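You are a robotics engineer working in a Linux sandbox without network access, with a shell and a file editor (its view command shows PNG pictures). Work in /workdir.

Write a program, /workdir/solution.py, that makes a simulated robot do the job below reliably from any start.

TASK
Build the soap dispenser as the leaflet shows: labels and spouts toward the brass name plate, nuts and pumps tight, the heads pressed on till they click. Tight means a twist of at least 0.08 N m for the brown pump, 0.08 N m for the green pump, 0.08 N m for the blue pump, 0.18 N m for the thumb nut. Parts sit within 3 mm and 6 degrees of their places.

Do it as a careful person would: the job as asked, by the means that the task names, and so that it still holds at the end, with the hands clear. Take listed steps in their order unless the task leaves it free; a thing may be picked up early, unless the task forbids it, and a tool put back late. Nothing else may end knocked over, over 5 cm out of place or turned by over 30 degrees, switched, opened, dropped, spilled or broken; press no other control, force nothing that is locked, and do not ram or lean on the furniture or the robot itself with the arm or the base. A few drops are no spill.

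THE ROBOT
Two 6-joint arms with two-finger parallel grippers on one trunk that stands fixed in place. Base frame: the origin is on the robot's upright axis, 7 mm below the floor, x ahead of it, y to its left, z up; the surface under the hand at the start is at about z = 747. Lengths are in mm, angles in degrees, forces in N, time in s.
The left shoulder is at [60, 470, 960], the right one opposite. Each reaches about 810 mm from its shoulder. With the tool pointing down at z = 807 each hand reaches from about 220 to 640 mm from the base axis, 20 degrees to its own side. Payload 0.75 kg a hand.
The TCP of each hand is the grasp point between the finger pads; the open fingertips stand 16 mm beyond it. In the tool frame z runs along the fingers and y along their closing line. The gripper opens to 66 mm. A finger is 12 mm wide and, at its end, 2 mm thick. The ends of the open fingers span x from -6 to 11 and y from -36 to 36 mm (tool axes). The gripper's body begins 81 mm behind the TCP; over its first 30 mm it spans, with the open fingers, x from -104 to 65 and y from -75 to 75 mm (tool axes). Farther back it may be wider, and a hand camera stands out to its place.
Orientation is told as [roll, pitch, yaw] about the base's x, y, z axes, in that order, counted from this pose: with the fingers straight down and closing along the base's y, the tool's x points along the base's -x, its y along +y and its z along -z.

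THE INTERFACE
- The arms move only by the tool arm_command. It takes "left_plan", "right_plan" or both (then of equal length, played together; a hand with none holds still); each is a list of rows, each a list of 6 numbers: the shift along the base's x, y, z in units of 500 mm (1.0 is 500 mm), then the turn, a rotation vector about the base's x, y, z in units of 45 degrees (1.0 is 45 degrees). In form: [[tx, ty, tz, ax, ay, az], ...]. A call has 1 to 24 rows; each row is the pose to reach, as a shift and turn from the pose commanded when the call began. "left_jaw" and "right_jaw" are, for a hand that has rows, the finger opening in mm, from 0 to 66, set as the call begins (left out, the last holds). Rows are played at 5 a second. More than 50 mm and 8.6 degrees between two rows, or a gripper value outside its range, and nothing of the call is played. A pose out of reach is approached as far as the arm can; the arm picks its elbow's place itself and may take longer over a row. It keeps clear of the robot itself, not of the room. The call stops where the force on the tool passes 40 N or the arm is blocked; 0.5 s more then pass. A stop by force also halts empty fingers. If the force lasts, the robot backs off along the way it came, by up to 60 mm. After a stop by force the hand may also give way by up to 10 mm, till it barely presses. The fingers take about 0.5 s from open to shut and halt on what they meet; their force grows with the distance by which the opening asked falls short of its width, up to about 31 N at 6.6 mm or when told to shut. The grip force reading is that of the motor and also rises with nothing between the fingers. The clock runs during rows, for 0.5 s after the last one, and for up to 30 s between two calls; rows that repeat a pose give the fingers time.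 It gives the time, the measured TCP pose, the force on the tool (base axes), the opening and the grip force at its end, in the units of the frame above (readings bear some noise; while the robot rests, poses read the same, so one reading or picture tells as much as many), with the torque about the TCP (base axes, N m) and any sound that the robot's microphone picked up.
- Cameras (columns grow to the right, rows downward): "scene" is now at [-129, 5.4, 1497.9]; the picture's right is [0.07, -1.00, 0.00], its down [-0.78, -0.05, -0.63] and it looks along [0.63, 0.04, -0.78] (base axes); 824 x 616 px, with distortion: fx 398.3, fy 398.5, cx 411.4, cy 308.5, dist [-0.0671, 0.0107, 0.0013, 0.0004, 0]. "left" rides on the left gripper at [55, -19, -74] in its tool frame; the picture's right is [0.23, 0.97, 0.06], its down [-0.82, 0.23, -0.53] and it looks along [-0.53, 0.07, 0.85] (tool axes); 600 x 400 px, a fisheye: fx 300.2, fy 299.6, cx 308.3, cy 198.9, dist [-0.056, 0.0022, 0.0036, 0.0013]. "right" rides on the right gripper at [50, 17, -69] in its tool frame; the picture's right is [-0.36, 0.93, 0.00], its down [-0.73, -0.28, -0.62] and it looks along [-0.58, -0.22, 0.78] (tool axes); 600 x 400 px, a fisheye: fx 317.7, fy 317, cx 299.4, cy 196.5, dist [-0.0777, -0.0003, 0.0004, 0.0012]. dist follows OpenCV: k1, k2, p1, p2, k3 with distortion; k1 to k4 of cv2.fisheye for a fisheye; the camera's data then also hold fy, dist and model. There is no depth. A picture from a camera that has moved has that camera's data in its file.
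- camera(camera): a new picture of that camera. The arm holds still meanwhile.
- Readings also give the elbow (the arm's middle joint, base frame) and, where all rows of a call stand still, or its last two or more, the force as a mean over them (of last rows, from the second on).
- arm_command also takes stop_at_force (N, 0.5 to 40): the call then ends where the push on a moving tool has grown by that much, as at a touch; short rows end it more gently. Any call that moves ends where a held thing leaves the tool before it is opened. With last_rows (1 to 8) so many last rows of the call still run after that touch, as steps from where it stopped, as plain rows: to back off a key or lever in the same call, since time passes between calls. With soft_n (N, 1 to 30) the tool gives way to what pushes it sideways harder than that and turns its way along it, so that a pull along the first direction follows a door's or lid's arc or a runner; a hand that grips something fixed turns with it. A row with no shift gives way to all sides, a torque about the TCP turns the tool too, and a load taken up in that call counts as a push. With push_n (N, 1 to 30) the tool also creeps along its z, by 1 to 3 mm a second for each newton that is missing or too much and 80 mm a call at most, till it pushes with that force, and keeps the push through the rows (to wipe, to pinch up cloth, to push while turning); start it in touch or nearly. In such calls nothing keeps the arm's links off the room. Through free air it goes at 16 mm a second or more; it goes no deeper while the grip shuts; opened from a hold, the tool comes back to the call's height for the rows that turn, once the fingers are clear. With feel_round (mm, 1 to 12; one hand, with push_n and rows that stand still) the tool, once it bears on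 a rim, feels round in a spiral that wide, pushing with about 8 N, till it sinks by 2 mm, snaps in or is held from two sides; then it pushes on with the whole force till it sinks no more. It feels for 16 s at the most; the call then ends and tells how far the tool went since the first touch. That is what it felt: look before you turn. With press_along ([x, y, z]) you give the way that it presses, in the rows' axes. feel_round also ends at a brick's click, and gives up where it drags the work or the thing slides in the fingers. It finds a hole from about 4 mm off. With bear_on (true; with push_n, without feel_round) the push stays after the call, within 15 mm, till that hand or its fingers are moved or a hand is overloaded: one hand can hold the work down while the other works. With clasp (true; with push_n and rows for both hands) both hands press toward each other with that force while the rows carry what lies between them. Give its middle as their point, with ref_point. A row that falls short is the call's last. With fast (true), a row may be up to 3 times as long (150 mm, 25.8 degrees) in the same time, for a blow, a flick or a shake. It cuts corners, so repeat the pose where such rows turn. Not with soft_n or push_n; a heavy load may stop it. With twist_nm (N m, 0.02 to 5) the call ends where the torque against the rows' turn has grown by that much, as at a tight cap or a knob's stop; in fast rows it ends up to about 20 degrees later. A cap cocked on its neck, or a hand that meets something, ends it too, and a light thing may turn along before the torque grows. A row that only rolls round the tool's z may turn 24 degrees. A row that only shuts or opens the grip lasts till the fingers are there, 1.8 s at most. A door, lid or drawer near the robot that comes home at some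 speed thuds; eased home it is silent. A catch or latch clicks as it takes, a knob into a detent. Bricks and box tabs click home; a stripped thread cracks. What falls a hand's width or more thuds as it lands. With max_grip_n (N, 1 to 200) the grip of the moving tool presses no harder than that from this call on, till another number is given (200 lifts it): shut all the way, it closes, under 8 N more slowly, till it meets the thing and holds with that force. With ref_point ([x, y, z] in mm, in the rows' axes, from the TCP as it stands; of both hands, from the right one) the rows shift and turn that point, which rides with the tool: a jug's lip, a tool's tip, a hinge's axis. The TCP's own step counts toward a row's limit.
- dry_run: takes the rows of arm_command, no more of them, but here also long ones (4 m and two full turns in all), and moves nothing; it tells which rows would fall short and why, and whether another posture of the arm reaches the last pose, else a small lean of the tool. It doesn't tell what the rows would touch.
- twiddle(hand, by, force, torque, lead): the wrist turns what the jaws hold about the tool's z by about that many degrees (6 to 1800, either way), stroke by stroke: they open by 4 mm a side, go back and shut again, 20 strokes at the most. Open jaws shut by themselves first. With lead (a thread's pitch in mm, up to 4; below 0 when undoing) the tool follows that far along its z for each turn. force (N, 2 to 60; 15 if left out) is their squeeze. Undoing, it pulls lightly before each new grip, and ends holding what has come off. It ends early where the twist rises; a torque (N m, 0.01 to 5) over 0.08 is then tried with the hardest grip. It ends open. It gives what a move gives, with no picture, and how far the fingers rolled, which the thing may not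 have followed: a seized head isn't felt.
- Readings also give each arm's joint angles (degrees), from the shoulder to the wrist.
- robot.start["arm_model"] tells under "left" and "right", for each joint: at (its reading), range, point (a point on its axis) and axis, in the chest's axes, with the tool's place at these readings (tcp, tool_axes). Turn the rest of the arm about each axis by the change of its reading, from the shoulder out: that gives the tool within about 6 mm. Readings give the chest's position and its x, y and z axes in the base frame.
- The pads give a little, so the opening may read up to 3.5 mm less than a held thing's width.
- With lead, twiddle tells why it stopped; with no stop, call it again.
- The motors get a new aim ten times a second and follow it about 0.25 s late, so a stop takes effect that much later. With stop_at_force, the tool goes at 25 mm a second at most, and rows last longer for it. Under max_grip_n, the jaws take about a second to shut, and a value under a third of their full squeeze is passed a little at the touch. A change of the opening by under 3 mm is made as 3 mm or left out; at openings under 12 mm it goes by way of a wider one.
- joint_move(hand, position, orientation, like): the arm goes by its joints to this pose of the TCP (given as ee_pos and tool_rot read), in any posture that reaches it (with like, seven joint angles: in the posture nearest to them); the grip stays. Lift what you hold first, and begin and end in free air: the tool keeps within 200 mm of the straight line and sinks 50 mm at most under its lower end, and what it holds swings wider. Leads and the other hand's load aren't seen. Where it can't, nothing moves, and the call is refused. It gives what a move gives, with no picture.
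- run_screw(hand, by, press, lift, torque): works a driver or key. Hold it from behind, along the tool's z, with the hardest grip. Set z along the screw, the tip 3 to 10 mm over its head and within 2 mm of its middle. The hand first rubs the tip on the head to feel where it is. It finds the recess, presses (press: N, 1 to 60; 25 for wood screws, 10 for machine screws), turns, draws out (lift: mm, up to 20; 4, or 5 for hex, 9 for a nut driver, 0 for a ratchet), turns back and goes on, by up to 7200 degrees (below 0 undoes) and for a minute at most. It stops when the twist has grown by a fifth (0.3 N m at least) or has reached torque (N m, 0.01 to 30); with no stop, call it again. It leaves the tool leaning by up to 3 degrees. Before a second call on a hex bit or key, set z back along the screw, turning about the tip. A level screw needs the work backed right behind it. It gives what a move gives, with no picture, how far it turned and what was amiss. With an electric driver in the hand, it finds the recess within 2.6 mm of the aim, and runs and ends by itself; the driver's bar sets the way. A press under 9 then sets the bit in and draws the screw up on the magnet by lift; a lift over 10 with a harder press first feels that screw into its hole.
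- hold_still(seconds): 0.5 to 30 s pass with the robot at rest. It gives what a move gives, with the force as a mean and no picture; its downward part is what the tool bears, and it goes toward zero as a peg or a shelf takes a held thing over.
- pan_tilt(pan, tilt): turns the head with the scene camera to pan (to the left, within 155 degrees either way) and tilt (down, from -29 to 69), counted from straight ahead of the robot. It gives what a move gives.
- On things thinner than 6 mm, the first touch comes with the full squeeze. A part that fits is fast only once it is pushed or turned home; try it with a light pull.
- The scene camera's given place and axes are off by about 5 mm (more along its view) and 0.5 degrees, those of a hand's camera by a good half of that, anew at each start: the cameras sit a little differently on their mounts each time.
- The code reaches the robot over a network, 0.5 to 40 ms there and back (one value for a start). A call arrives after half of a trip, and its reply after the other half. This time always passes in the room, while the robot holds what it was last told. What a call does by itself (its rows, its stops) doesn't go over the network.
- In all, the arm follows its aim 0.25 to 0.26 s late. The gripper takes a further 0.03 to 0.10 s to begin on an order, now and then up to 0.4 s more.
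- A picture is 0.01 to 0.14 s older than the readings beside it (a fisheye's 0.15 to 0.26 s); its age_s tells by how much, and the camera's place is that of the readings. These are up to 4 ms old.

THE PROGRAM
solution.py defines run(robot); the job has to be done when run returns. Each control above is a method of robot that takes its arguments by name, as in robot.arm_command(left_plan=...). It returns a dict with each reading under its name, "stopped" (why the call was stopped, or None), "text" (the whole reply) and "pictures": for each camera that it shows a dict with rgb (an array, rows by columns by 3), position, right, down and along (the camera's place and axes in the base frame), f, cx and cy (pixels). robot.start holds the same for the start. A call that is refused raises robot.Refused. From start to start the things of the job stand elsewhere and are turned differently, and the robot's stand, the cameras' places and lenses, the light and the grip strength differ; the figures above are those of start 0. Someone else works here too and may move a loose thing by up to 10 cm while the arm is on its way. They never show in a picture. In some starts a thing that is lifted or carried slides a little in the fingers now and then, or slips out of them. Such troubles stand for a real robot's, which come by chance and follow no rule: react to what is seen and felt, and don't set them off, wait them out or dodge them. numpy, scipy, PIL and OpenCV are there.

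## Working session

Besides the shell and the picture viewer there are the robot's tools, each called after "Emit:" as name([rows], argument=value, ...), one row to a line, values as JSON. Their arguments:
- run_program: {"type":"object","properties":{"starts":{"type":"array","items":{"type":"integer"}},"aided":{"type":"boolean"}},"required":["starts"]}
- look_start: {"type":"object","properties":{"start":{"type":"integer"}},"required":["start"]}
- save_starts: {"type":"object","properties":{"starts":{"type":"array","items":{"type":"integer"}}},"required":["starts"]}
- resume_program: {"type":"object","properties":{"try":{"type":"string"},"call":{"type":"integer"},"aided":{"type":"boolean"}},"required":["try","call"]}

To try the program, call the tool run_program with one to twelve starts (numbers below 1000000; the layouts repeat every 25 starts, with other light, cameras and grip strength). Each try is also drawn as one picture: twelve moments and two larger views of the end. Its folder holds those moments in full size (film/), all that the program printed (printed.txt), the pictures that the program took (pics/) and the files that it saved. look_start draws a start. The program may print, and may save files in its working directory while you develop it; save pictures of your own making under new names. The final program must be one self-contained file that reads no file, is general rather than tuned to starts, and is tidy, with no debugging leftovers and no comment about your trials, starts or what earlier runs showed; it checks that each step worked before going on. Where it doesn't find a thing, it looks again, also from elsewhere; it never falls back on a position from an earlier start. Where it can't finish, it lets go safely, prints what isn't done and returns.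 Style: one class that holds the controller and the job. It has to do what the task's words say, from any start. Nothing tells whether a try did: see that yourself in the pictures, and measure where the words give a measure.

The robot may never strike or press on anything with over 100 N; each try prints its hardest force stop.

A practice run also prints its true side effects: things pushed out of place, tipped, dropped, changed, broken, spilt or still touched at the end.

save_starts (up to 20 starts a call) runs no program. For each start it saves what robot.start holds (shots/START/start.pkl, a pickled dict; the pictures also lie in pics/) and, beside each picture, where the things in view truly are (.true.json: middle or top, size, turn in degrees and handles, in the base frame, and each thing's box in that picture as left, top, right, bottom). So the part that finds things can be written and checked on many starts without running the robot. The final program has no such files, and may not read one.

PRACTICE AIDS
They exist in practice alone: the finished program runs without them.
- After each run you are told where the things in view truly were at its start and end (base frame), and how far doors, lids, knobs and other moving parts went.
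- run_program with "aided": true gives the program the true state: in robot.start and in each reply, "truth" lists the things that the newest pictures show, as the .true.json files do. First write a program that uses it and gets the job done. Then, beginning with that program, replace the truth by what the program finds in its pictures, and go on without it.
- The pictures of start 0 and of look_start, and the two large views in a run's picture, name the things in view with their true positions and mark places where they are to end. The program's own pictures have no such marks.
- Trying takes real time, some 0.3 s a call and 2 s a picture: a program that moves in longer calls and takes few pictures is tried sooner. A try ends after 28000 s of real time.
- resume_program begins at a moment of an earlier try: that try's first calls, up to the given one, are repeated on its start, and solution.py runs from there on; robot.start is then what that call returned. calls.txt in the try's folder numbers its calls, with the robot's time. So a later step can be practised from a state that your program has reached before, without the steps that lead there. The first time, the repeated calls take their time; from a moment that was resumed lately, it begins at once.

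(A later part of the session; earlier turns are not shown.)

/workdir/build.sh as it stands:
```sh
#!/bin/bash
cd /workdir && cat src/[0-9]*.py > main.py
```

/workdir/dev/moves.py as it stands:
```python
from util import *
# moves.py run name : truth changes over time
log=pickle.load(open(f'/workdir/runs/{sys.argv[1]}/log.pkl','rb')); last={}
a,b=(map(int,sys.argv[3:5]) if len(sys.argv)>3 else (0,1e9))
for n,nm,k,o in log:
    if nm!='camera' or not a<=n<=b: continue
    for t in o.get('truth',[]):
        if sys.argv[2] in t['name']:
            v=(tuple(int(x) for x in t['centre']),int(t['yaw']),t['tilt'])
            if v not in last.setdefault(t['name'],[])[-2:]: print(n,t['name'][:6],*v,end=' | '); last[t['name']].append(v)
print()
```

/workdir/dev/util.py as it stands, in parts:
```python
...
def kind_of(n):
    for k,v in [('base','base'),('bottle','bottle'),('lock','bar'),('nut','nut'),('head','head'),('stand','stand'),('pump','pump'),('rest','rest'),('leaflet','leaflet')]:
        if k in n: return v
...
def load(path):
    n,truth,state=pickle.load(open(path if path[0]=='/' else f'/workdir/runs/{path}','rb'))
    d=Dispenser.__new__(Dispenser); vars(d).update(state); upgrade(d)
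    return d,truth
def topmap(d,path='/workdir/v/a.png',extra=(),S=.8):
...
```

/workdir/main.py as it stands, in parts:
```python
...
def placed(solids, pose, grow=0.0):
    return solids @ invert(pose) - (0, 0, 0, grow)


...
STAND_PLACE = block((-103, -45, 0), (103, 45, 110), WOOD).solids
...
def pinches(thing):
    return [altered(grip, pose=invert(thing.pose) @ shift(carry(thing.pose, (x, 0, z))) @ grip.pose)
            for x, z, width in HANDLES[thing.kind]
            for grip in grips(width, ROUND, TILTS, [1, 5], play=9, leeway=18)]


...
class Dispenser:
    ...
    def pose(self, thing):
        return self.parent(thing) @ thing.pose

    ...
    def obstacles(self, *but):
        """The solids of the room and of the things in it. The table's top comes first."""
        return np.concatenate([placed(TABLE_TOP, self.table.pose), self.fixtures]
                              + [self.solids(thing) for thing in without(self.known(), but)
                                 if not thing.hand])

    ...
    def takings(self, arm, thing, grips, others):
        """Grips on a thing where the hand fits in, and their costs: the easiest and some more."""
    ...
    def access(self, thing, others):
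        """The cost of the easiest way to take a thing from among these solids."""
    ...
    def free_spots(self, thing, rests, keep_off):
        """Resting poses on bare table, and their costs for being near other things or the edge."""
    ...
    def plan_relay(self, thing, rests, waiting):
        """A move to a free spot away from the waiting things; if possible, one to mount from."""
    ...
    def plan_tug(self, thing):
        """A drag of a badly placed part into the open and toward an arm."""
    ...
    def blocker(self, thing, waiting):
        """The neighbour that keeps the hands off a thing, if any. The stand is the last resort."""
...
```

```bash
cd /workdir && ./build.sh && cp main.py solution.py && python -m py_compile solution.py && cat dev/wrap.py ex/common.py ex/drops.py && cat ds sm
```

```text
# ---- development wrapper (not part of the final program)
import sys, pickle, time, os, traceback
sys.path.insert(0, '/workdir/dev')
np.set_printoptions(precision=1, suppress=True, linewidth=200)


LIMITS = [14, 3300]


class Counter:
    def __init__(s, robot, n=0):
        s.r, s.n, s.start, s.Refused, s.truth, s.log = robot, n, robot.start, robot.Refused, {}, []
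        s.keep(robot.start)

    def keep(s, o):
        s.seen = o.get('truth', [])
        for t in s.seen:
            key = t['name']
            if 'nut' in key:
                old = [k for k in s.truth if 'nut' in k]
                old.sort(key=lambda k: length(np.subtract(s.truth[k]['centre'], t['centre'])))
                key = 'nut%d' % len(old) if not old or (len(old) < 2 and length(np.subtract(s.truth[old[0]]['centre'], t['centre'])) > 20) else old[0]
            s.truth[key] = t

    def __getattr__(s, name):
        if name.startswith('__'): raise AttributeError(name)
        def f(**k):
            o = getattr(s.r, name)(**k); s.n += 1; s.keep(o)
            s.log.append((s.n, name, {a: b for a, b in k.items()}, {a: b for a, b in o.items() if a != 'pictures'}))
            if o.get('stopped'): print(f'[{s.n}] {name} stopped:', o['stopped'])
            snd = [l for l in o.get('text', '').split('\n') if 'sound' in l or 'heard' in l]
            if snd: print(f'[{s.n}]', *snd)
            return o
        return f


class Dev(Dispenser):
    def say(s, *a):
        print(f'[{s.robot.n}]', *[np.round(x, 1) if isinstance(x, (float, np.floating)) else x for x in a])

    def note(s, w, *a):
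        import util
        if w == 'look':
            v = a[0]; nm = v.arm.name if v.arm else 'scene'
            os.makedirs('o', exist_ok=True)
            cv2.imwrite(f'o/{s.robot.n:04d}.jpg', util.overlay(s, v, 1.5), [cv2.IMWRITE_JPEG_QUALITY, 85])
            pickle.dump((s.robot.n, nm, v.pose, {t.name: s.pose(t) for t in s.known()}, [(s.tool(a), s.opening(a)) for a in s.arms], (v.arm.camera if v.arm else s.scene).tint, s.deck_contrast), open('looks.pkl', 'ab'))
            s.say(nm, ' '.join(f"{util.short(t)}{'?' * (not t.trust)}{t.fit * 100:.0f}" for t in s.known() if t.fit or not t.trust))
        elif w == 'seek':
            if a[2] > .4: s.say('  seek', a[0].name, a[1][:3, 3].round(), (100 * np.array(a[2:])).astype(int))
        elif w == 'begin':
            s.say('BEGIN', a[0].name, 't', s.reading['t']); s.save(util.short(a[0])[:-1])
        elif w == 'trouble':
            s.troubles = getattr(s, 'troubles', 0) + 1; assert s.troubles < LIMITS[0] and s.reading['t'] < LIMITS[1]
            s.say('TROUBLE', ' < '.join(f.name for f in traceback.extract_tb(sys.exc_info()[2])[:0:-1])); s.save(f'trouble{s.robot.n}')
        elif w == 'jump':
            s.say('  jump', a[0].name, np.array(a[2:]))
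        else:
            s.say(w, *[x.name if hasattr(x, 'name') else x for x in a])
            t = a[0] if w == 'seated' else ([x.load for x in s.arms if x.load] + [None])[0] if w in ('sunk', 'pressed', 'line') else None
            if t and s.robot.truth: s.say('   truly', s.truly(t))

    def report(s):
        import util
        m, med, E = util.compare(s, list(s.robot.truth.values()))
        s.say('errors', m, 'median', med, ' '.join(f'{util.short(t)}{e}' for t, e in E if abs(e).max() > 2.5))

    def truly(s, t):
        import util
        T = list(s.robot.truth.values()); B = util.true_pose([u for u in T if 'base' in u['name']][0])
        B[:3, :3] = s.base.pose[:3, :3] if length(gap(B, s.base.pose)[3:]) < 1.5 else B[:3, :3]
        c = [u for u in T + s.robot.seen if util.kind_of(u['name']) == t.kind and util.colour_of(u['name']) in (None, t.paint)]
        u = min(c, key=lambda u: length(util.true_pose(u)[:3, 3] - s.pose(t)[:3, 3]))
        g = gap(invert(B) @ util.true_pose(u), t.seat); m = {'nut': 1e-9, 'pump': 1e-9, 'bar': 180}.get(t.kind, 360)
        return np.r_[g[:3], u['tilt'], (g[5] + m / 2) % m - m / 2]

    def verdict(s):
        import util
        E = [(t, s.truly(t)) for t in s.parts if t.mounted]
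        s.say('VERDICT', sum(t.done for t in s.parts), 'done', 'worst', np.max([[length(e[:3]), length(e[3:])] for t, e in E] + [[0, 0]], 0), ' '.join(f'{util.short(t)}{e}' for t, e in E if length(e[:3]) > 2.2 or length(e[3:]) > 3.5))

    def save(s, name):
        r, s.robot = s.robot, None
        rd, s.reading = s.reading, {k: v for k, v in s.reading.items() if k not in ('pictures', 'truth')}
        pickle.dump((r.n, r.truth, vars(s)), open(f'{name}.pkl', 'wb'))
        s.robot, s.reading = r, rd
        s.say('checkpoint', name)


def run(robot):
    t0 = time.time(); out, sys.stdout = sys.stdout, open('dev.txt', 'w', buffering=1)
    if RESUME:
        n, truth, state = pickle.load(open(RESUME, 'rb'))
        d = Dev.__new__(Dev); vars(d).update(state); d.robot = Counter(robot, n); d.robot.truth = truth
        import util; util.upgrade(d)
    else:
        d = Dev(Counter(robot)); pickle.dump(robot.start, open('start.pkl', 'wb'))
    try:
        experiment(d)
    except Exception:
        traceback.print_exc(file=sys.stdout); d.save('crash')
    pickle.dump(d.robot.log, open('log.pkl', 'wb'))
    print('calls', d.robot.n, 'real', round(time.time() - t0), 'sim', d.reading['t'], 'cpu', round(time.process_time())); sys.stdout = out
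def tr(d,name):
    return [(t['centre'],t['yaw'],t['tilt']) for t in d.robot.seen if t['name']==name]
def state(d,a,txt=''):
    r=d.reading; d.say(txt,'t',r['t'],'F',r[a.name+'_force'],'T',r[a.name+'_wrist_torque'],'open',r[a.name+'_opening'])
def extra(d):
    d.say([l for l in d.reading['text'].split('\n') if not l.startswith(('left','right','chest','head','t:'))])
# practice only: every part is let fall once on its first carry, to exercise the recovery
LIMITS[:] = [70, 6000]
def let_fall(d, arm):
    t = arm.load; d.dropped.append(t.name); d.say('DROP', t.name, d.pose(t)[:3, 3])
    d.jaw(arm, d.opening(arm) + 9); d.jaw(arm, 0)
    if d.opening(arm) > 4.5:
        d.jaw(arm, 66); d.glide(arm, shift(35 * Z) @ d.tool(arm)); d.jaw(arm, 0)
    raise RuntimeError('practice drop')
_pick, _route = Dev.pick, Dev.follow_route
def pick(d, t, move):
    _pick(d, t, move)
    if t is d.current and t.name not in d.dropped and d.dice.random() < .65: let_fall(d, move.arm)
def follow_route(d, arm, goal, jaw):
    t = arm.load
    if t is not None and t is d.current and t.name not in d.dropped:
        path = d.route(arm, goal, 0); arm.haven = None
        d.swing(arm, path[:max(1, min(16, int(len(path) * d.dice.uniform(.25, .7))))]); let_fall(d, arm)
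    _route(d, arm, goal, jaw)
Dev.pick, Dev.follow_route = pick, follow_route
def experiment(d):
    if not hasattr(d, 'dropped'):
        d.dropped, d.dice = [], np.random.default_rng(int(abs(d.reading['left_ee_pos'][0]) * 10 + abs(d.reading['left_force'][0]) * 1000))
        d.attempt(d.survey); d.attempt(d.place_base)
        d.dropped = [t.name for t in d.bottles if d.dice.random() < .5]
    for p in d.parts[[q is d.current for q in d.parts].index(True) if d.current else 0:]:
        if p.done or (p.support and not p.support.done) or (p.kind == 'nut' and not d.bar.done): continue
        d.note('begin', p); t0 = d.reading['t']
        ok = d.attempt(d.install, p); d.say('RESULT', p.name, 'ok' if ok and p.done else 'FAIL', int(d.reading['t'] - t0))
        if not ok: d.attempt(d.recover)
    for step in (d.recover, d.overview, d.restore_stand, d.overview): d.attempt(step)
    d.verdict()
#!/bin/bash
# ds run : results of drop practice
for d in $(ls -d runs/$1_start* | sort -V); do echo -n "$(basename $d): "; awk '/BEGIN/{n=0;dr=""} /^Trouble/{n++} /DROP/{dr="*"} /RESULT/{printf "%s%s%s:%s%s(%d) ", dr, substr($3,1,2), $4, ($5=="ok"?"":"FAIL"), $6, n} /Traceback/{printf "CRASH "}' $d/dev.txt; echo; done
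#!/bin/bash
# sm run : verdicts and troubles
for d in $(ls -d runs/$1_start* | sort -V); do r=$(basename $d); echo "== $r $(grep VERDICT $d/dev.txt | tr -s ' ' | cut -c1-150) $(grep -c Traceback $d/dev.txt)"; grep -A1 '^Trouble' $d/dev.txt | grep -v '^--' | paste - - | sed -E 's/Trouble: (.*)\t(\[[0-9]+\]) TROUBLE (.*)/\2 \1 | \3/; s/; the commanded pose is now the measured one//; s/ < /</g' | uniq -c -f1 | tr -s ' ' | cut -c1-170; done
```

Emit:
run_program(starts=[126,134])

```text
start 126: the program ran to its end; ended at 1578 s after 1021 calls; force stops 0; side effects: none; picture: runs/046_start126/film.png
truly, at the start (base frame, mm): dispenser base middle [466.0, 64.0, 806.0], turned -70.0 degrees; brown bottle middle [481.0, 271.0, 806.0], turned 21.0 degrees; green bottle middle [567.0, 325.0, 806.0], turned -4.0 degrees; blue bottle middle [404.0, 238.0, 806.0], turned -84.0 degrees; lock bar middle [429.0, 439.0, 762.0], turned -128.0 degrees; brown pump middle [387.0, -229.0, 761.0], turned -54.0 degrees; brown pump head middle [568.0, -76.0, 755.0], turned -70.0 degrees; green pump middle [674.0, -150.0, 760.0], turned -59.0 degrees; green pump head middle [568.0, 152.0, 755.0], turned -30.0 degrees; blue pump middle [487.0, -336.0, 761.0], turned -50.0 degrees; blue pump head middle [671.0, 77.0, 755.0], turned -10.0 degrees; thumb nut middle [601.0, 67.0, 753.0], turned -65.0 degrees; thumb nut middle [325.0, 10.0, 753.0], turned -88.0 degrees; pump stand middle [616.0, -226.0, 800.0], turned -88.0 degrees; bar rest middle [425.0, 436.0, 752.0], turned -114.0 degrees
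truly, at the end (base frame, mm): dispenser base middle [326.0, 23.0, 806.0], turned -67.0 degrees; brown bottle middle [302.0, 80.0, 818.0], turned -69.0 degrees; green bottle middle [326.0, 23.0, 818.0], turned -69.0 degrees; blue bottle middle [350.0, -34.0, 818.0], turned -69.0 degrees; lock bar middle [326.0, 23.0, 855.0], turned 113.0 degrees; brown pump middle [302.0, 80.0, 834.0], turned -131.0 degrees; brown pump head middle [291.0, 75.0, 901.0], turned -66.0 degrees; green pump middle [326.0, 23.0, 834.0], turned 176.0 degrees; green pump head middle [315.0, 18.0, 901.0], turned -67.0 degrees; blue pump middle [350.0, -34.0, 834.0], turned -70.0 degrees; blue pump head middle [339.0, -39.0, 901.0], turned -67.0 degrees; thumb nut middle [281.0, 130.0, 866.0], turned 99.0 degrees; thumb nut middle [371.0, -84.0, 866.0], turned -130.0 degrees; bar rest middle [425.0, 436.0, 752.0], turned -114.0 degrees
Trouble: the first nut isn't where it was
The dispenser is built.

start 134: the program ran to its end; ended at 1489 s after 981 calls; force stops 0; side effects: none; picture: runs/046_start134/film.png
truly, at the start (base frame, mm): dispenser base middle [459.0, 173.0, 806.0], turned 160.0 degrees; brown bottle middle [530.0, 461.0, 806.0], turned 79.0 degrees; green bottle middle [373.0, 319.0, 806.0], turned 58.0 degrees; blue bottle middle [469.0, 302.0, 806.0], turned 97.0 degrees; lock bar middle [277.0, 366.0, 762.0], turned 80.0 degrees; brown pump middle [344.0, 89.0, 761.0], turned -59.0 degrees; brown pump head middle [263.0, -306.0, 755.0], turned -68.0 degrees; green pump middle [447.0, -381.0, 761.0], turned -81.0 degrees; green pump head middle [309.0, -15.0, 755.0], turned 52.0 degrees; blue pump middle [549.0, 22.0, 761.0], turned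 -146.0 degrees; blue pump head middle [297.0, -98.0, 755.0], turned -127.0 degrees; thumb nut middle [404.0, -70.0, 753.0], turned 137.0 degrees; thumb nut middle [230.0, 161.0, 753.0], turned 24.0 degrees; pump stand middle [544.0, -248.0, 800.0], turned -34.0 degrees; bar rest middle [281.0, 368.0, 752.0], turned -104.0 degrees
truly, at the end (base frame, mm): dispenser base middle [423.0, 188.0, 806.0], turned -166.0 degrees; brown bottle middle [483.0, 203.0, 818.0], turned -168.0 degrees; green bottle middle [423.0, 188.0, 818.0], turned -167.0 degrees; blue bottle middle [362.0, 173.0, 818.0], turned -168.0 degrees; lock bar middle [423.0, 188.0, 855.0], turned 14.0 degrees; brown pump middle [483.0, 203.0, 834.0], turned 76.0 degrees; brown pump head middle [480.0, 215.0, 901.0], turned -166.0 degrees; green pump middle [423.0, 188.0, 834.0], turned -97.0 degrees; green pump head middle [420.0, 199.0, 901.0], turned -165.0 degrees; blue pump middle [362.0, 173.0, 834.0], turned -132.0 degrees; blue pump head middle [360.0, 184.0, 901.0], turned -166.0 degrees; thumb nut middle [535.0, 217.0, 866.0], turned 63.0 degrees; thumb nut middle [310.0, 159.0, 866.0], turned 103.0 degrees; bar rest middle [281.0, 368.0, 752.0], turned -104.0 degrees
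The dispenser is built.
```

View /workdir/runs/046_start126/film.png

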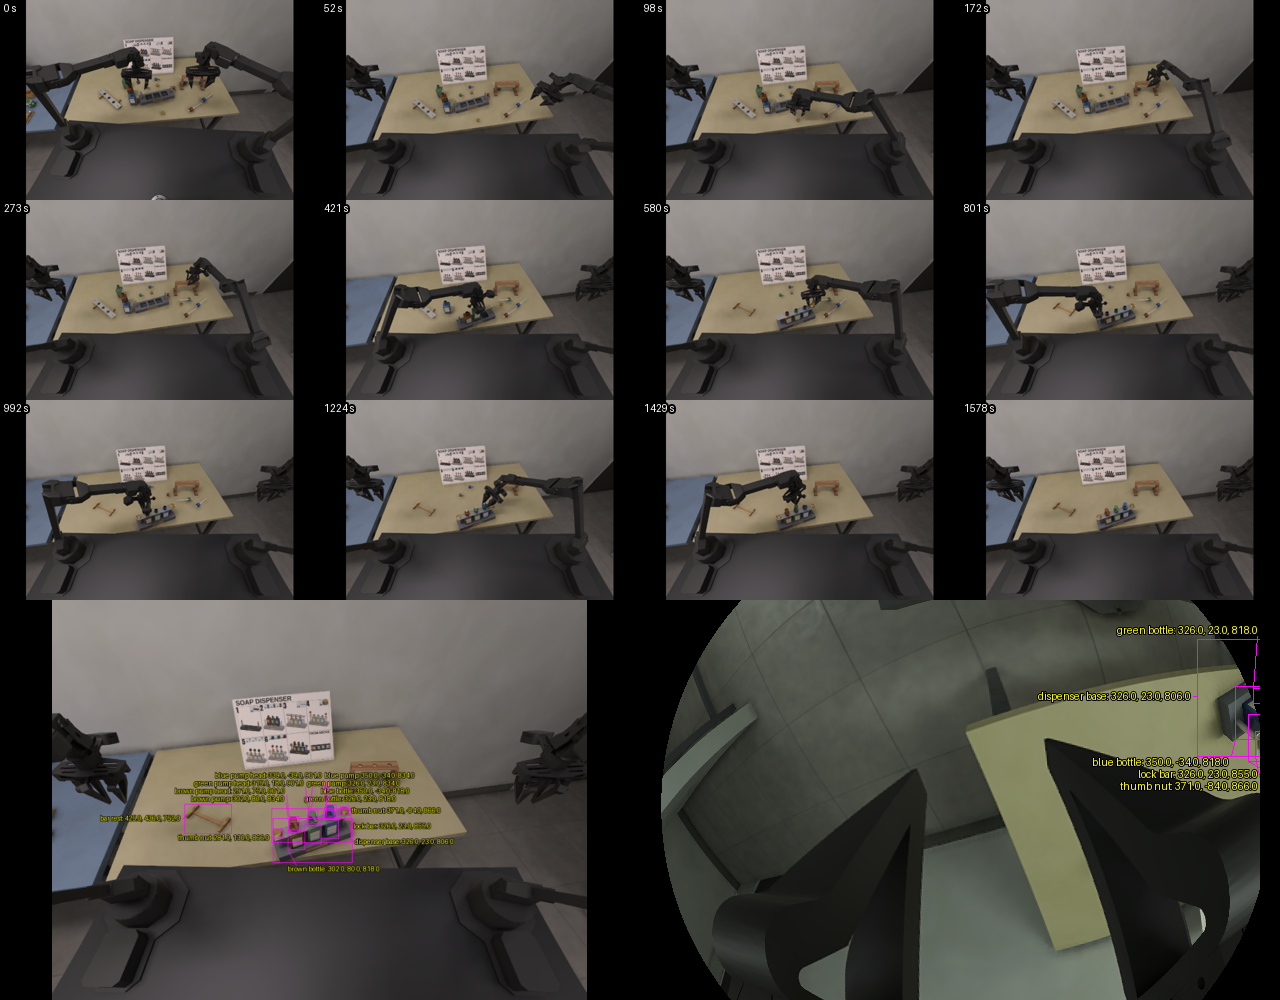

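```bash
cd /workdir && cp main.py /tmp/main_046.py && ./ds 045 && ./lq 045_start101 1480 1600 | cut -c1-200 | head -60
```

```text
045_start100: brbottle:66(0) grbottle:50(0) *blbottle:203(5) *lobar:FAIL253(9) *brpump:161(1) *grpump:150(1) *blpump:152(1) *brhead:344(3) *grhead:167(1) *blhead:130(1) 
045_start101: brbottle:57(0) *grbottle:264(2) blbottle:51(0) *lobar:FAIL489(9) *brpump:280(1) *grpump:272(1) *blpump:235(1) *brhead:706(2) *grhead:282(1) blhead:FAIL91(9) 
045_start103: *brbottle:121(1) grbottle:43(0) blbottle:45(0) *lobar:FAIL109(9) *brpump:213(1) *grpump:178(1) *blpump:227(1) *brhead:166(1) *grhead:111(1) *blhead:203(1) 
045_start107: brbottle:53(0) grbottle:113(0) blbottle:57(0) *lobar:106(1) *finut:857(5) *senut:273(1) *brpump:FAIL2216(9) *grpump:211(1) *blpump:204(1) *grhead:134(1) *blhead:126(2) 
045_start109: brbottle:73(0) grbottle:50(0) *blbottle:FAIL254(9) *lobar:225(3) *finut:224(1) *senut:373(2) *brpump:154(1) *grpump:161(1) *brhead:148(1) *grhead:97(1) 
045_start113: *brbottle:87(1) grbottle:50(0) blbottle:49(0) *lobar:204(2) *finut:208(1) *senut:320(2) *brpump:211(2) *grpump:212(1) *blpump:193(1) *brhead:175(1) *grhead:FAIL1534(9) *blhead:317(1) 
045_start115: brbottle:68(0) grbottle:52(0) blbottle:48(0) *lobar:173(3) *finut:378(4) *senut:372(2) *brpump:253(2) *grpump:168(1) *blpump:180(1) *brhead:242(1) *grhead:164(1) *blhead:155(1) 
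045_start118: *brbottle:104(1) grbottle:85(0) blbottle:122(0) *lobar:186(2) *finut:209(1) *senut:210(1) *brpump:161(2) *grpump:149(1) *blpump:154(1) *brhead:FAIL1040(9) *grhead:FAIL1627(9) *blhead:97(1) 
045_start120: *brbottle:114(1) *grbottle:115(1) blbottle:FAIL252(9) *lobar:162(1) *finut:301(1) *senut:241(1) *brpump:206(1) *grpump:224(1) *brhead:286(1) *grhead:262(2) 
045_start124: brbottle:86(0) grbottle:96(0) *blbottle:129(1) *lobar:90(1) *finut:FAIL126(9) *senut:289(1) *brpump:174(1) *grpump:174(1) *blpump:147(1) *brhead:108(1) *grhead:143(1) *blhead:114(1) 
[1482] push 12 [-5.7, 7.6, 5.6] [355.8 30.11 929.08]
[1483] push 16 [3.9, -6.5, 14.4] [356.11 29.84 927.72]
[1484] push 20 [4.3, -6.8, 17.9] [355.81 30.26 927.55]
[1485] heard: snap
[1485] push 24 [-1.9, 2.0, 14.3] [355.71 30.6 923.64]
[1502] seated green head [ 0.05 -0.05 1.11 0.28 0.34 -0.34] 63 69
[1502] truly [-0.05 0.9 -0. 0. -1.28]
[1502] RESULT green head ok 282
[1502] BEGIN blue head t 3050.1
Trouble: the blue head can't be moved
[1502] TROUBLE set_aside < fetch < mount < install
Trouble: the blue head can't be moved
[1505] TROUBLE set_aside < fetch < mount < install
Trouble: the blue head can't be moved
[1508] TROUBLE set_aside < fetch < mount < install
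Trouble: the blue head can't be moved
[1511] TROUBLE set_aside < fetch < mount < install
Trouble: the blue head can't be moved
[1514] TROUBLE set_aside < fetch < mount < install
Trouble: the blue head can't be moved
[1517] TROUBLE set_aside < fetch < mount < install
Trouble: the blue head can't be moved
[1520] TROUBLE set_aside < fetch < mount < install
Trouble: the blue head can't be moved
[1523] TROUBLE set_aside < fetch < mount < install
Trouble: the blue head can't be moved
[1526] TROUBLE set_aside < fetch < mount < install
[1526] RESULT blue head FAIL 91
[1535] move pump stand right 2.1 [ 614.68 -224.36 741.58] 48 17.9 [ 0. 0. 70.]
[1544] gripped pump stand 47.5 [ 0.33 1.25 -1.79 -0.37 0.24 0.24]
[1563] VERDICT 8 done worst [1.5 2.21] 
calls 1563 real 5250 sim 3222.3 cpu 1268
```

```bash
cd /workdir && cat dev/util.py && cat dev/dry.py && cat dev/t48.py
```

```text
import sys; sys.path.insert(0,'/workdir')
from main import *
import pickle,json,os,glob,time
np.set_printoptions(precision=2,suppress=True,linewidth=200)
def rtool(o,h):
    T=shift(o[h+'_ee_pos']); T[:3,:3]=Rotation.from_euler('xyz',o[h+'_tool_rot'],degrees=True).as_matrix(); return T@DOWN
def kind_of(n):
    for k,v in [('base','base'),('bottle','bottle'),('lock','bar'),('nut','nut'),('head','head'),('stand','stand'),('pump','pump'),('rest','rest'),('leaflet','leaflet')]:
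        if k in n: return v
def colour_of(n): return {'brown':BROWN,'green':GREEN,'blue':BLUE}.get(n.split()[0])
def true_pose(t,yaw=None):
    k=kind_of(t['name']); c=np.array(t['centre']); z=c[2]-t['size'][2]/2; yaw=t['yaw'] if yaw is None else yaw
    if k=='pump' and t['tilt']>45: return shift(c)@turn(Z,yaw)@turn(Y,90)@shift(Z*31)
    if k=='pump': return shift(c+Z*31)
    return shift([c[0],c[1],z])@turn(Z,yaw)@shift(Y*11.5*(k=='head'))
def shot_truth(i):
    out={}
    for c in ['scene','left','right']:
        for t in json.load(open(f'/workdir/shots/{i}/pics/000_{c}.true.json'))['things']:
            if kind_of(t['name']): out[(t['name'],tuple(t['centre']))]=t
    return list(out.values())
def shape_of(t):
    k=kind_of(t['name']); c=colour_of(t['name'])
    return dict(base=make_base,bar=make_bar,stand=make_stand,nut=make_nut,bottle=lambda:make_bottle(c),pump=lambda:make_pump(c),head=lambda:make_head(c),leaflet=make_leaflet)[k]()
PAL=np.array([(150,190,210),(255,255,255),(255,0,255),(110,80,80),(0,0,0),(0,255,255),(0,140,255),(0,0,180),(0,180,0),(255,60,0)],np.uint8)
def paintmap(v):
    im=PAL[np.where(v.paints[TABLE]>0,0,v.paints.argmax(0))]; im[(v.paints[BROWN]>0)&(v.paints[WOOD]>0)]=(80,80,255); im[v.paints.max(0)<=0]=(128,128,128); return im
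def overlay(d,v,S=1.5,gamma=.75):
    im=cv2.resize((255*(v.image[...,::-1]/255)**gamma).astype(np.uint8),None,fx=S,fy=S,interpolation=cv2.INTER_CUBIC)
    for t in d.known():
        P=d.pose(t); b=visible(v,t.shape,P,d.screens(v,t))
        if not len(b.edges): continue
        uv=trace(v,b.edges,P)[1]
        for p in uv: cv2.circle(im,tuple(((p+.5)*S*16-8).astype(int)),12,(0,0,255) if not t.trust else (0,255,255),-1,cv2.LINE_AA,4)
        cv2.putText(im,f'{t.fit:.2f}',tuple((uv.min(0)*S).astype(int)),0,.4,(255,0,255))
    return im
def compare(d,truth,shiftz=True):
    out=[]; E=[]
    for t in d.things:
        c=[u for u in truth if kind_of(u['name'])==t.kind and (t.kind=='nut' or colour_of(u['name']) in(None,t.paint))]
        if not c: continue
        if not t.found: out.append(f'{t.name}:MISSING'); continue
        P=d.pose(t); c.sort(key=lambda u:length(np.array(u['centre'])-P[:3,3])); u=c[0]
        if t.kind=='pump': e=np.r_[carry(P,-31*Z)-u['centre'],0]
        elif t.kind=='leaflet': e=np.r_[carry(P,[0,96.5,132.5])-u['centre'],(heading(P[:3,0])-u['yaw']+180)%360-180]
        else:
            g=gap(P,true_pose(u)); m={'nut':1e-9,'bar':180,'stand':180}.get(t.kind,360); e=np.r_[g[:3],(g[5]+m/2)%m-m/2]
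        E.append((t,e))
    med=np.median([e[:3] for t,e in E],0) if E else 0
    return out,med,[(t,e-np.r_[med,0]) for t,e in E]
def short(t):
    w=t.name.split(); return {'brown':'r','green':'g','blue':'b','first':'1','second':'2'}.get(w[0],'')+{'bottle':'B','pump':'P','head':'H','nut':'N','leaflet':'lf','base':'base','stand':'st','bar':'bar'}[w[-1]]+':'
def upgrade(d):
    new=Dispenser(Record(start=pickle.load(open('/workdir/shots/0/start.pkl','rb'))))
    for a,b in zip(d.frames+d.arms,new.frames+new.arms):
        for k,v in vars(b).items():
            if k not in vars(a) or k in('grips','shape','fitting','places','rests','twins'): setattr(a,k,v)
        if hasattr(a,'votes') and len(a.votes)!=len(a.twins): a.votes=b.votes
    for k,v in vars(new).items(): vars(d).setdefault(k,v)
    if d.deck_contrast is None: d.deck_contrast=np.array([-0.059,0.189,-0.971])
    d.parts=d.bottles+[d.bar]+d.nuts+d.pumps+d.heads
    for b,p,h in zip(d.bottles,d.pumps,d.heads): p.support,h.support=b,p
    if d.home is None and d.ceiling==70:
        d.home=d.stand.pose; d.fixtures=np.r_[d.fixtures,placed(BAR_REST,d.bar.pose)]
        for t in d.things: t.trust=t.trust or .7
def load(path):
    n,truth,state=pickle.load(open(path if path[0]=='/' else f'/workdir/runs/{path}','rb'))
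    d=Dispenser.__new__(Dispenser); vars(d).update(state); upgrade(d)
    return d,truth
def topmap(d,path='/workdir/v/a.png',extra=(),S=.8):
    W,H=int(1500*S),int(900*S); im=np.full((H,W,3),255,np.uint8)
    px=lambda p:(int((750-p[1])*S),int((900-p[0])*S))
    for c,b in zip(d.cells,d.bare): cv2.circle(im,px(c),int(7*S),(200,235,245) if b>.3 else (200,200,200) if b<-.3 else (245,245,245),-1)
    for a in d.arms: cv2.circle(im,px(a.shoulder[:3,3]),int(555*S),(0,200,0)); cv2.circle(im,px(a.shoulder[:3,3]),8,(0,0,0),-1); cv2.circle(im,px(d.tool(a)[:3,3]),6,(0,0,255),2)
    for t in d.known():
        P=d.pose(t); sk=t.shape.skin; pts=carry(P,sk[:,:3])
        for i in np.argsort(pts[:,2]): cv2.circle(im,px(pts[i]),2,[int(v) for v in PAL[int(sk[i,7])]*.9],-1)
        cv2.putText(im,short(t),px(P[:3,3]),0,.4,(0,0,0))
    for p in extra: cv2.circle(im,px(p),2,(0,0,255),-1)
    cv2.imwrite(path,im)
def picture(f):
    p=json.load(open(f[:-3]+'json')); p['rgb']=cv2.imread(f)[...,::-1].copy(); return p
class Replay:
    """serves the logged replies and pictures of a run"""
    def __init__(s,run):
        s.log=pickle.load(open(f'/workdir/runs/{run}/log.pkl','rb')); s.pics=sorted(f for f in glob.glob(f'/workdir/runs/{run}/pics/*.png') if '/000_' not in f)
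        s.pics.sort(key=lambda f:int(os.path.basename(f).split('_')[0]))
        k=sum(l[1]=='camera' for l in s.log); s.pics=s.pics[-k:]
        n=int(run.split('start')[1]); f=f'/workdir/runs/{run}/start.pkl'
        s.start=pickle.load(open(f if os.path.exists(f) else f'/workdir/shots/{n}/start.pkl','rb')); s.i=s.j=0
    def __getattr__(s,name):
        def f(**k):
            n,nm,kk,o=s.log[s.i]; s.i+=1
            if nm=='camera': o=dict(o,pictures={kk['camera']:picture(s.pics[s.j])}); s.j+=1
            return o
        return f
def replay(run,cls=Dispenser,d=None,upto=1e9):
    r=Replay(run)
    if d is None: d=cls(r)
    d.robot=r
    while r.i<len(r.log) and r.log[r.i][0]<=upto:
        n,nm,k,o=r.log[r.i]; r.n=n
        if nm=='camera': d.look({a.name:a for a in d.arms}.get(k['camera']))
        else: d.call(nm)
    return d
def looks(run):
    """{call: loader} for every look of a run"""
    f=open(f'/workdir/runs/{run}/looks.pkl','rb'); L=[]
    while f.peek(1): L.append(pickle.load(f))
    pics=sorted(glob.glob(f'/workdir/runs/{run}/pics/*.png'),key=lambda f:int(os.path.basename(f).split('_')[0]))[-len(L):]
    def get(l,p):
        v=make_view(picture(p)); v.pose=l[2]; appraise(v,l[5],l[6] if len(l)>6 else np.array([-0.059,0.189,-0.971])); v.things=l[3]; v.tools=l[4]; v.cam=l[1]
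        v.solids={n:placed(shape_of(dict(name=n)).solids,P,.7) for n,P in l[3].items()}
        for i,(T,o) in enumerate(l[4]): v.solids[i]=placed(join(*[moved(b,shift(Y*s*o/2)) for s,b in FINGERS.items()]).solids,T,.7)
        v.screens=lambda name:np.concatenate([s for n,s in v.solids.items() if n!=name])
        return v
    return {l[0]:(lambda l=l,p=p:get(l,p)) for l,p in zip(L,pics)}
def surveyed(i):
    d,truth=load(sorted(glob.glob(f'/workdir/runs/*_start{i}/survey.pkl'))[-1])
    for t in d.things: t.trust=.7
    for a in d.arms: vars(a).setdefault('stiction',np.ones(6))
    return d
from util import *
import traceback
class Dry(Dispenser):
    def note(s,w,*a):
        if w=='move': s.out.append(f"{short(a[0])}{a[1].name[0]}{a[2]:.1f}"); s.moves+=1
        if w=='site': s.out.append(f'site{a[0]:.0f}{a[1][:2].astype(int)}{a[2]:.1f}')
        if w=='trouble': s.out.append('TROUBLE('+str(sys.exc_info()[1])+')')
    def look(s,arm=None):
        s.looks+=1
        for t in s.things: t.fit=t.trust=.8
    def play(s,arm,path,jaw=None,force=None,**o):
        arm.joints=np.array(path[-1]); s.rows+=len(path)+3.5
        if force is not None and force[2]<-16 and s.current.kind=="head": s.current.fast=True
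        if jaw is not None: s.reading[arm.name+'_opening']=jaw
        return False
    def roll(s,arm,angle,*a,**o): arm.joints=np.r_[arm.joints[:5],min(angle,160)]; return True
    def jaw(s,arm,o): s.reading[arm.name+'_opening']=o or arm.grip.width-1
    def twist(s,arm): return .4
    def seated(s,t): return True
if __name__=='__main__':
  import io,contextlib
  for i in map(int,sys.argv[2:]):
    d=surveyed(i); d.__class__=Dry; d.out=[]; d.looks=d.rows=d.moves=0; d.robot=Record(Refused=KeyError); d.random=np.random.default_rng(int(sys.argv[1])); t0=time.time()
    for t in [d.base]+d.bottles: t.votes[0]+=1000
    with contextlib.redirect_stdout(io.StringIO()):
        try: d.build()
        except Exception: d.out.append(traceback.format_exc())
    print(i,'OK' if all(t.done for t in d.parts) else 'FAIL',f'cpu {time.time()-t0:.0f} moves {d.moves} rows {d.rows:.0f}',' '.join(d.out)[:420],flush=True)
    topmap(d,f'/tmp/top{i}.png')
from dry import *
d=surveyed(21); d.__class__=Dry; d.out=[]; d.looks=d.rows=d.moves=0; d.site=d.base.pose
t=d.pumps[0]; d.find(t); print(t.pose)
for nm,oth in (('all',d.obstacles(t)),('no stand',d.obstacles(t,d.stand))):
  for name,G in [('std',t.grips),('collar30',grips(32,across(30),TILTS,[9],play=9)),('collar40',grips(32,across(40),TILTS,[9],play=8)),('neck',grips(11,across(40),TILTS,[-8])),('tube',grips(4,across(40),TILTS,[-30,-45])),('stem',grips(8,across(40),TILTS,[31])),
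     ('pinch',[altered(grip, pose=invert(t.pose) @ shift(carry(t.pose, (0, 0, 9))) @ grip.pose) for grip in grips(36, ROUND, TILTS, [1, 5], play=9, leeway=18)])]:
    g,c=d.takings(d.arms[1],t,G,oth)
    tools=t.pose@np.array([x.pose for x in G]); e=d.effort(d.arms[1],tools)
    print(nm,name,np.isfinite(e).sum(),len(g),c[:3],[ (round(slant(-(t.pose@x.pose)[:3,2])),round(90-slant((t.pose@x.pose)[:3,1]))) for x in g[:6]], d.access(altered(t,grips=G),oth))
print(d.plan_tug(t))
```

```bash
cd /workdir/dev && export OMP_NUM_THREADS=1 && cat > t50.py <<'E'
from dry import *
d,truth=load(sys.argv[1]); d.__class__=Dry; d.out=[]; d.looks=d.rows=d.moves=0
t=[x for x in d.things if x.name==sys.argv[2]][0]
print(d.pose(t), t.trust, t.upset, t.votes)
print([(u['name'],u['centre'],u['yaw'],u['tilt']) for u in truth.values() if kind_of(u['name']) in (t.kind,'rest','base','stand')])
topmap(d)
for a in d.arms:
    g,c=d.takings(a,t,t.grips,d.obstacles(t)); print(a.name,len(g),c[:5])
    g,c=d.takings(a,t,pinches(t),d.obstacles(t)); print(a.name,'pinch',len(g),c[:5])
print('access',d.access(t,d.obstacles(t)), 'blocker', getattr(d.blocker(t,()),'name',None))
sp,c=d.free_spots(t,t.rests[:1],d.reserved+[placed(STAND_PLACE,d.home)]); print('spots',len(sp))
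m=d.plan_relay(t,t.rests[:1],()); print('relay',m and m.cost)
m=d.plan_tug(t); print('tug',m and m.cost)
E
python t50.py 045_start101/trouble1502.pkl 'blue head'
```

```text
[[  0.99   0.14  -0.03 672.01]
 [ -0.14   0.99  -0.    91.81]
 [  0.03   0.     1.   740.83]
 [  0.     0.     0.     1.  ]] 0.8255128885932174 0 [0.]
[('dispenser base', [359.0, 32.0, 806.0], -64.0, 0), ('brown pump head', [321.0, 82.0, 901.0], -65.0, 0), ('green pump head', [349.0, 27.0, 901.0], -65.0, 0), ('blue pump head', [671.0, 77.0, 755.0], -10.0, 0), ('pump stand', [468.0, -375.0, 800.0], -77.0, 0), ('bar rest', [433.0, 483.0, 752.0], -107.0, 0)]
left 0 []
left pinch 0 []
right 0 []
right pinch 0 []
access inf blocker None
spots 1022
relay None
tug None
```

View /workdir/v/a.png

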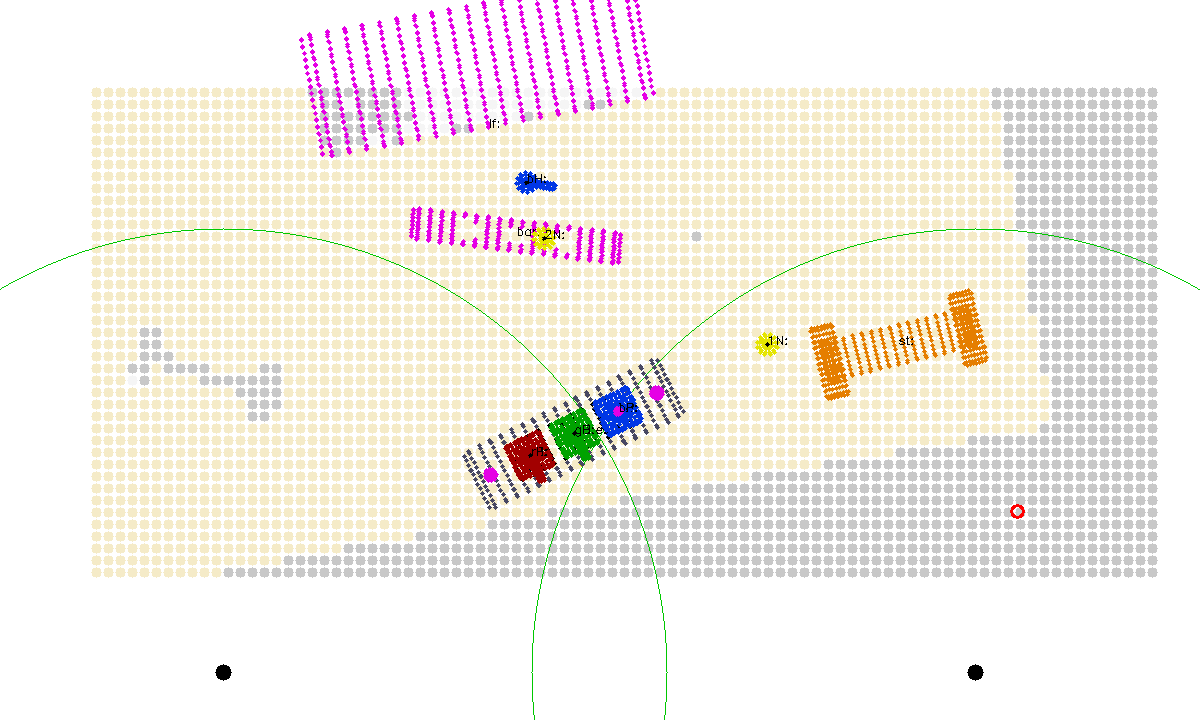

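```bash
cd /workdir && export OMP_NUM_THREADS=1 && ./pt 045_start120 'blue bottle' | head -30 | cut -c1-170; python dev/moves.py 045_start120 'blue bottle' | head -30; echo; ./pt 045_start107 'brown pump' | head -14 | cut -c1-170;  python dev/moves.py 045_start107 'brown pump' | head -20
```

```text
[203] BEGIN blue bottle t 347.4
[208] move blue bottle left 0.9 [380.84 100.4 748.56] 46 0.2 [ 0. 0. 70.]
[221] gripped blue bottle 46.7 [-1.08 0.02 -0.82 0.08 -0.22 0.14]
[225] jump blue bottle [287.7 -0.47 1.24 -15.17 0.82 -0.05 -0.36]
[226] arm_command stopped: stopped in row 9 (left hand): the held thing left the tool
[226] heard: thud
Trouble: the left arm was stopped: stopped in row 9 (left hand): the held thing left the tool
[226] TROUBLE swing < follow_route < travel < fetch < mount < install
[227] arm_command stopped: stopped in row 1 (left hand): the held thing left the tool
[227] heard: thud
[251] jump leaflet [72.48 -3.75 -4.53 0.28 1.89 0.61 -0.03]
[265] jump blue bottle [20.7 9.49 -4.58 -4.43 1.91 -5.87 0.86]
[271] jump blue bottle [ 51.9 18.72 17.49 -7.24 -7.77 2. -16.4 ]
Trouble: the blue bottle can't be moved
[271] TROUBLE set_aside < fetch < mount < install
Trouble: the blue bottle can't be moved
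[274] TROUBLE set_aside < fetch < mount < install
Trouble: the blue bottle can't be moved
[277] TROUBLE set_aside < fetch < mount < install
Trouble: the blue bottle can't be moved
[280] TROUBLE set_aside < fetch < mount < install
Trouble: the blue bottle can't be moved
[283] TROUBLE set_aside < fetch < mount < install
Trouble: the blue bottle can't be moved
[286] TROUBLE set_aside < fetch < mount < install
Trouble: the blue bottle can't be moved
[289] TROUBLE set_aside < fetch < mount < install
Trouble: the blue bottle can't be moved
[292] TROUBLE set_aside < fetch < mount < install
[292] RESULT blue bottle FAIL 252
5 blue b (243, 230, 799) -81 0 | 225 blue b (243, 229, 853) -81 1 | 229 blue b (652, -193, 22) 120 90 | 

[952] BEGIN brown pump t 1742.8
[952] move brown pump right 4.1 [ 500.9 -207.29 848.27] 32 36.0 [ 0. 0. 70.]
[965] gripped brown pump 30.8 [ 0.33 1.42 0.13 -0.37 0.51 0.18]
[969] DROP brown pump [ 267.05 -332.11 813.56]
[971] heard: thud, thud
Trouble: practice drop
[971] TROUBLE let_fall < pick < fetch < mount < install
Trouble: the brown pump is nowhere to be seen
[1419] TROUBLE find < set_aside < fetch < mount < install
[1431] jump brown pump [26.93 4.36 -2. -3.17 17.85 2.9 19.12]
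[1461] odd lock bar 49
[1482] odd lock bar 54
Trouble: the brown pump can't be moved
[1578] TROUBLE set_aside < fetch < mount < install
5 brown  (273, -302, 746) 83 90 | 5 brown  (436, -288, 740) -137 0 | 969 brown  (267, -301, 815) 1 90 | 974 brown  (-399, -221, 6) 69 90 | 
```

```bash
cd /workdir && for d in runs/03[5-9]_* runs/04[0-5]_*; do [ -f $d/dev.txt ] || continue; grep -n -E 'gripped|slid|stray|left the tool|DROP|jump' $d/dev.txt | awk -v r=$(basename $d) '/gripped/{g=$0; j=""; dr=0} /jump/{j=j" | "$0} /DROP/{dr=1} /left the tool/{ if(!dr && g!=last){print r, g; print "      ", j; print "      ", $0; last=g}}' | sed -E 's/[0-9]+:\[/[/g' | tr -s ' ' | cut -c1-220; done | head -120
```

```text
035_start5 [119] gripped pump stand 47.6 [-0.54 0.02 0.55 -0.29 0.29 -0.13]
 
 [125] arm_command stopped: stopped in row 8 (right hand): the held thing left the tool; the commanded pose is now the measured one
036_start12 [304] gripped lock bar 39.2 [-0.83 -0.37 -0.47 0.23 -0.22 0.13]
 
 [309] arm_command stopped: stopped in row 8 (left hand): the held thing left the tool; the commanded pose is now the measured one
036_start13 [317] gripped first nut 24.8 [-1.69 -0.45 -1.36 0.08 -0.23 0.16]
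 
 [319] arm_command stopped: stopped in row 5 (right hand): the held thing left the tool; the commanded pose is now the measured one
036_start15 [193] gripped lock bar 39.4 [-0.12 -0.86 0.37 0.26 0.01 -0.15]
 
 [195] arm_command stopped: stopped in row 5 (left hand): the held thing left the tool; the commanded pose is now the measured one
036_start15 [681] gripped blue pump 30.4 [ 0.09 -0.21 0. 0.02 0.03 -0.11]
 
 [683] arm_command stopped: stopped in row 4 (right hand): the held thing left the tool; the commanded pose is now the measured one
036_start18 [129] gripped base 13.7 [-0.39 1.27 -1.15 -0.39 0.05 0.03]
 
 [131] arm_command stopped: stopped in row 7 (left hand): the held thing left the tool; the commanded pose is now the measured one
039_start30 [416] gripped second nut 25.0 [-0.45 -0.21 -1.4 -0.12 0.14 -0.32]
 
 [526] arm_command stopped: stopped in row 2 (left hand): the held thing left the tool; the commanded pose is now the measured one
039_start30 [601] gripped brown pump 30.8 [ 0.04 0.17 -0.17 -0.16 0.21 -0.18]
 
 [658] arm_command stopped: stopped in row 5 (right hand): the held thing left the tool; the commanded pose is now the measured one
039_start30 [793] gripped brown pump 30.8 [0.94 0.42 0.44 0.15 0.4 0.17]
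 | [797] jump brown pump [437.1 -1.91 -0.45 -6.18 10.01 -17.72 0.96]
 [798] arm_command stopped: stopped in row 7 (left hand): the held thing left the tool; the commanded pose is now the measured one
039_start30 [891] gripped brown pump 30.9 [ 0.36 -0.01 0.84 0.19 0.13 -0.22]
 
 [897] arm_command stopped: stopped in row 8 (left hand): the held thing left the tool; the commanded pose is now the measured one
039_start49 [162] gripped green bottle 20.7 [-0.54 0.49 -0.47 -0.08 -0. -0.09]
 
 [164] arm_command stopped: stopped in row 5 (left hand): the held thing left the tool; the commanded pose is now the measured one
043_start69 [428] gripped lock bar 39.1 [ 0.05 -0.02 -0.65 0.19 0.19 0.12]
 
 [429] arm_command stopped: stopped in row 2 (left hand): the held thing left the tool; the commanded pose is now the measured one
044_start78 [57] gripped base 13.7 [-0.52 0.01 -1.6 0.07 0.01 -0.2 ]
 
 [58] arm_command stopped: stopped in row 18 (left hand): the held thing left the tool; the commanded pose is now the measured one
044_start78 [706] gripped blue pump 30.4 [-0.59 1.49 0.05 -0.05 -0.22 0.09]
 
 [711] arm_command stopped: stopped in row 6 (right hand): the held thing left the tool; the commanded pose is now the measured one
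044_start91 [148] gripped base 13.6 [-0.45 0.73 -0.35 -0.1 -0.4 0.03]
 
 [149] arm_command stopped: stopped in row 17 (left hand): the held thing left the tool; the commanded pose is now the measured one
044_start96 [132] gripped green bottle 46.9 [-0.4 -0.81 -0.97 0.24 0.04 -0.34]
 
 [134] arm_command stopped: stopped in row 5 (left hand): the held thing left the tool; the commanded pose is now the measured one
045_start100 [205] gripped blue bottle 47.0 [-0.24 -1.02 0.38 0.15 0.02 -0.02]
 
 [207] arm_command stopped: stopped in row 5 (left hand): the held thing left the tool; the commanded pose is now the measured one
045_start100 [273] gripped blue bottle 47.0 [ 0.49 -0.35 -1.59 0.16 -0. 0.09]
 
 [275] arm_command stopped: stopped in row 5 (left hand): the held thing left the tool; the commanded pose is now the measured one
045_start101 [50] gripped first nut 24.8 [ 0.42 0.33 -1.53 0.14 0.15 0.21]
 
 [53] arm_command stopped: stopped in row 3 (right hand): the held thing left the tool; the commanded pose is now the measured one
045_start101 [473] gripped lock bar 39.3 [-0.68 -0.27 -1.79 0.24 -0.08 -0.24]
 
 [478] arm_command stopped: stopped in row 11 (left hand): the held thing left the tool; the commanded pose is now the measured one
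045_start101 [620] gripped lock bar 39.3 [-0.33 -0.57 -0.29 -0.1 -0.24 0.06]
 
 [626] arm_command stopped: stopped in row 11 (left hand): the held thing left the tool; the commanded pose is now the measured one
045_start115 [211] gripped lock bar 39.3 [-0.82 0.01 -0.95 -0.22 -0.38 -0.07]
 
 [216] arm_command stopped: stopped in row 4 (left hand): the held thing left the tool; the commanded pose is now the measured one
045_start115 [266] gripped lock bar 39.3 [-0.3 1.34 -0.41 0.09 -0.16 1.1 ]
 
 [271] arm_command stopped: stopped in row 9 (left hand): the held thing left the tool; the commanded pose is now the measured one
045_start118 [143] gripped base 13.4 [-0.49 -0.8 1.31 -0.1 -0.14 0.14]
 
 [144] arm_command stopped: stopped in row 15 (left hand): the held thing left the tool; the commanded pose is now the measured one
045_start118 [420] gripped lock bar 39.4 [ 1.02 0.03 -1.13 -0.23 -0.13 0.02]
 
 [422] arm_command stopped: stopped in row 5 (left hand): the held thing left the tool; the commanded pose is now the measured one
045_start120 [221] gripped blue bottle 46.7 [-1.08 0.02 -0.82 0.08 -0.22 0.14]
 | [225] jump blue bottle [287.7 -0.47 1.24 -15.17 0.82 -0.05 -0.36]
 [226] arm_command stopped: stopped in row 9 (left hand): the held thing left the tool; the commanded pose is now the measured one
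```

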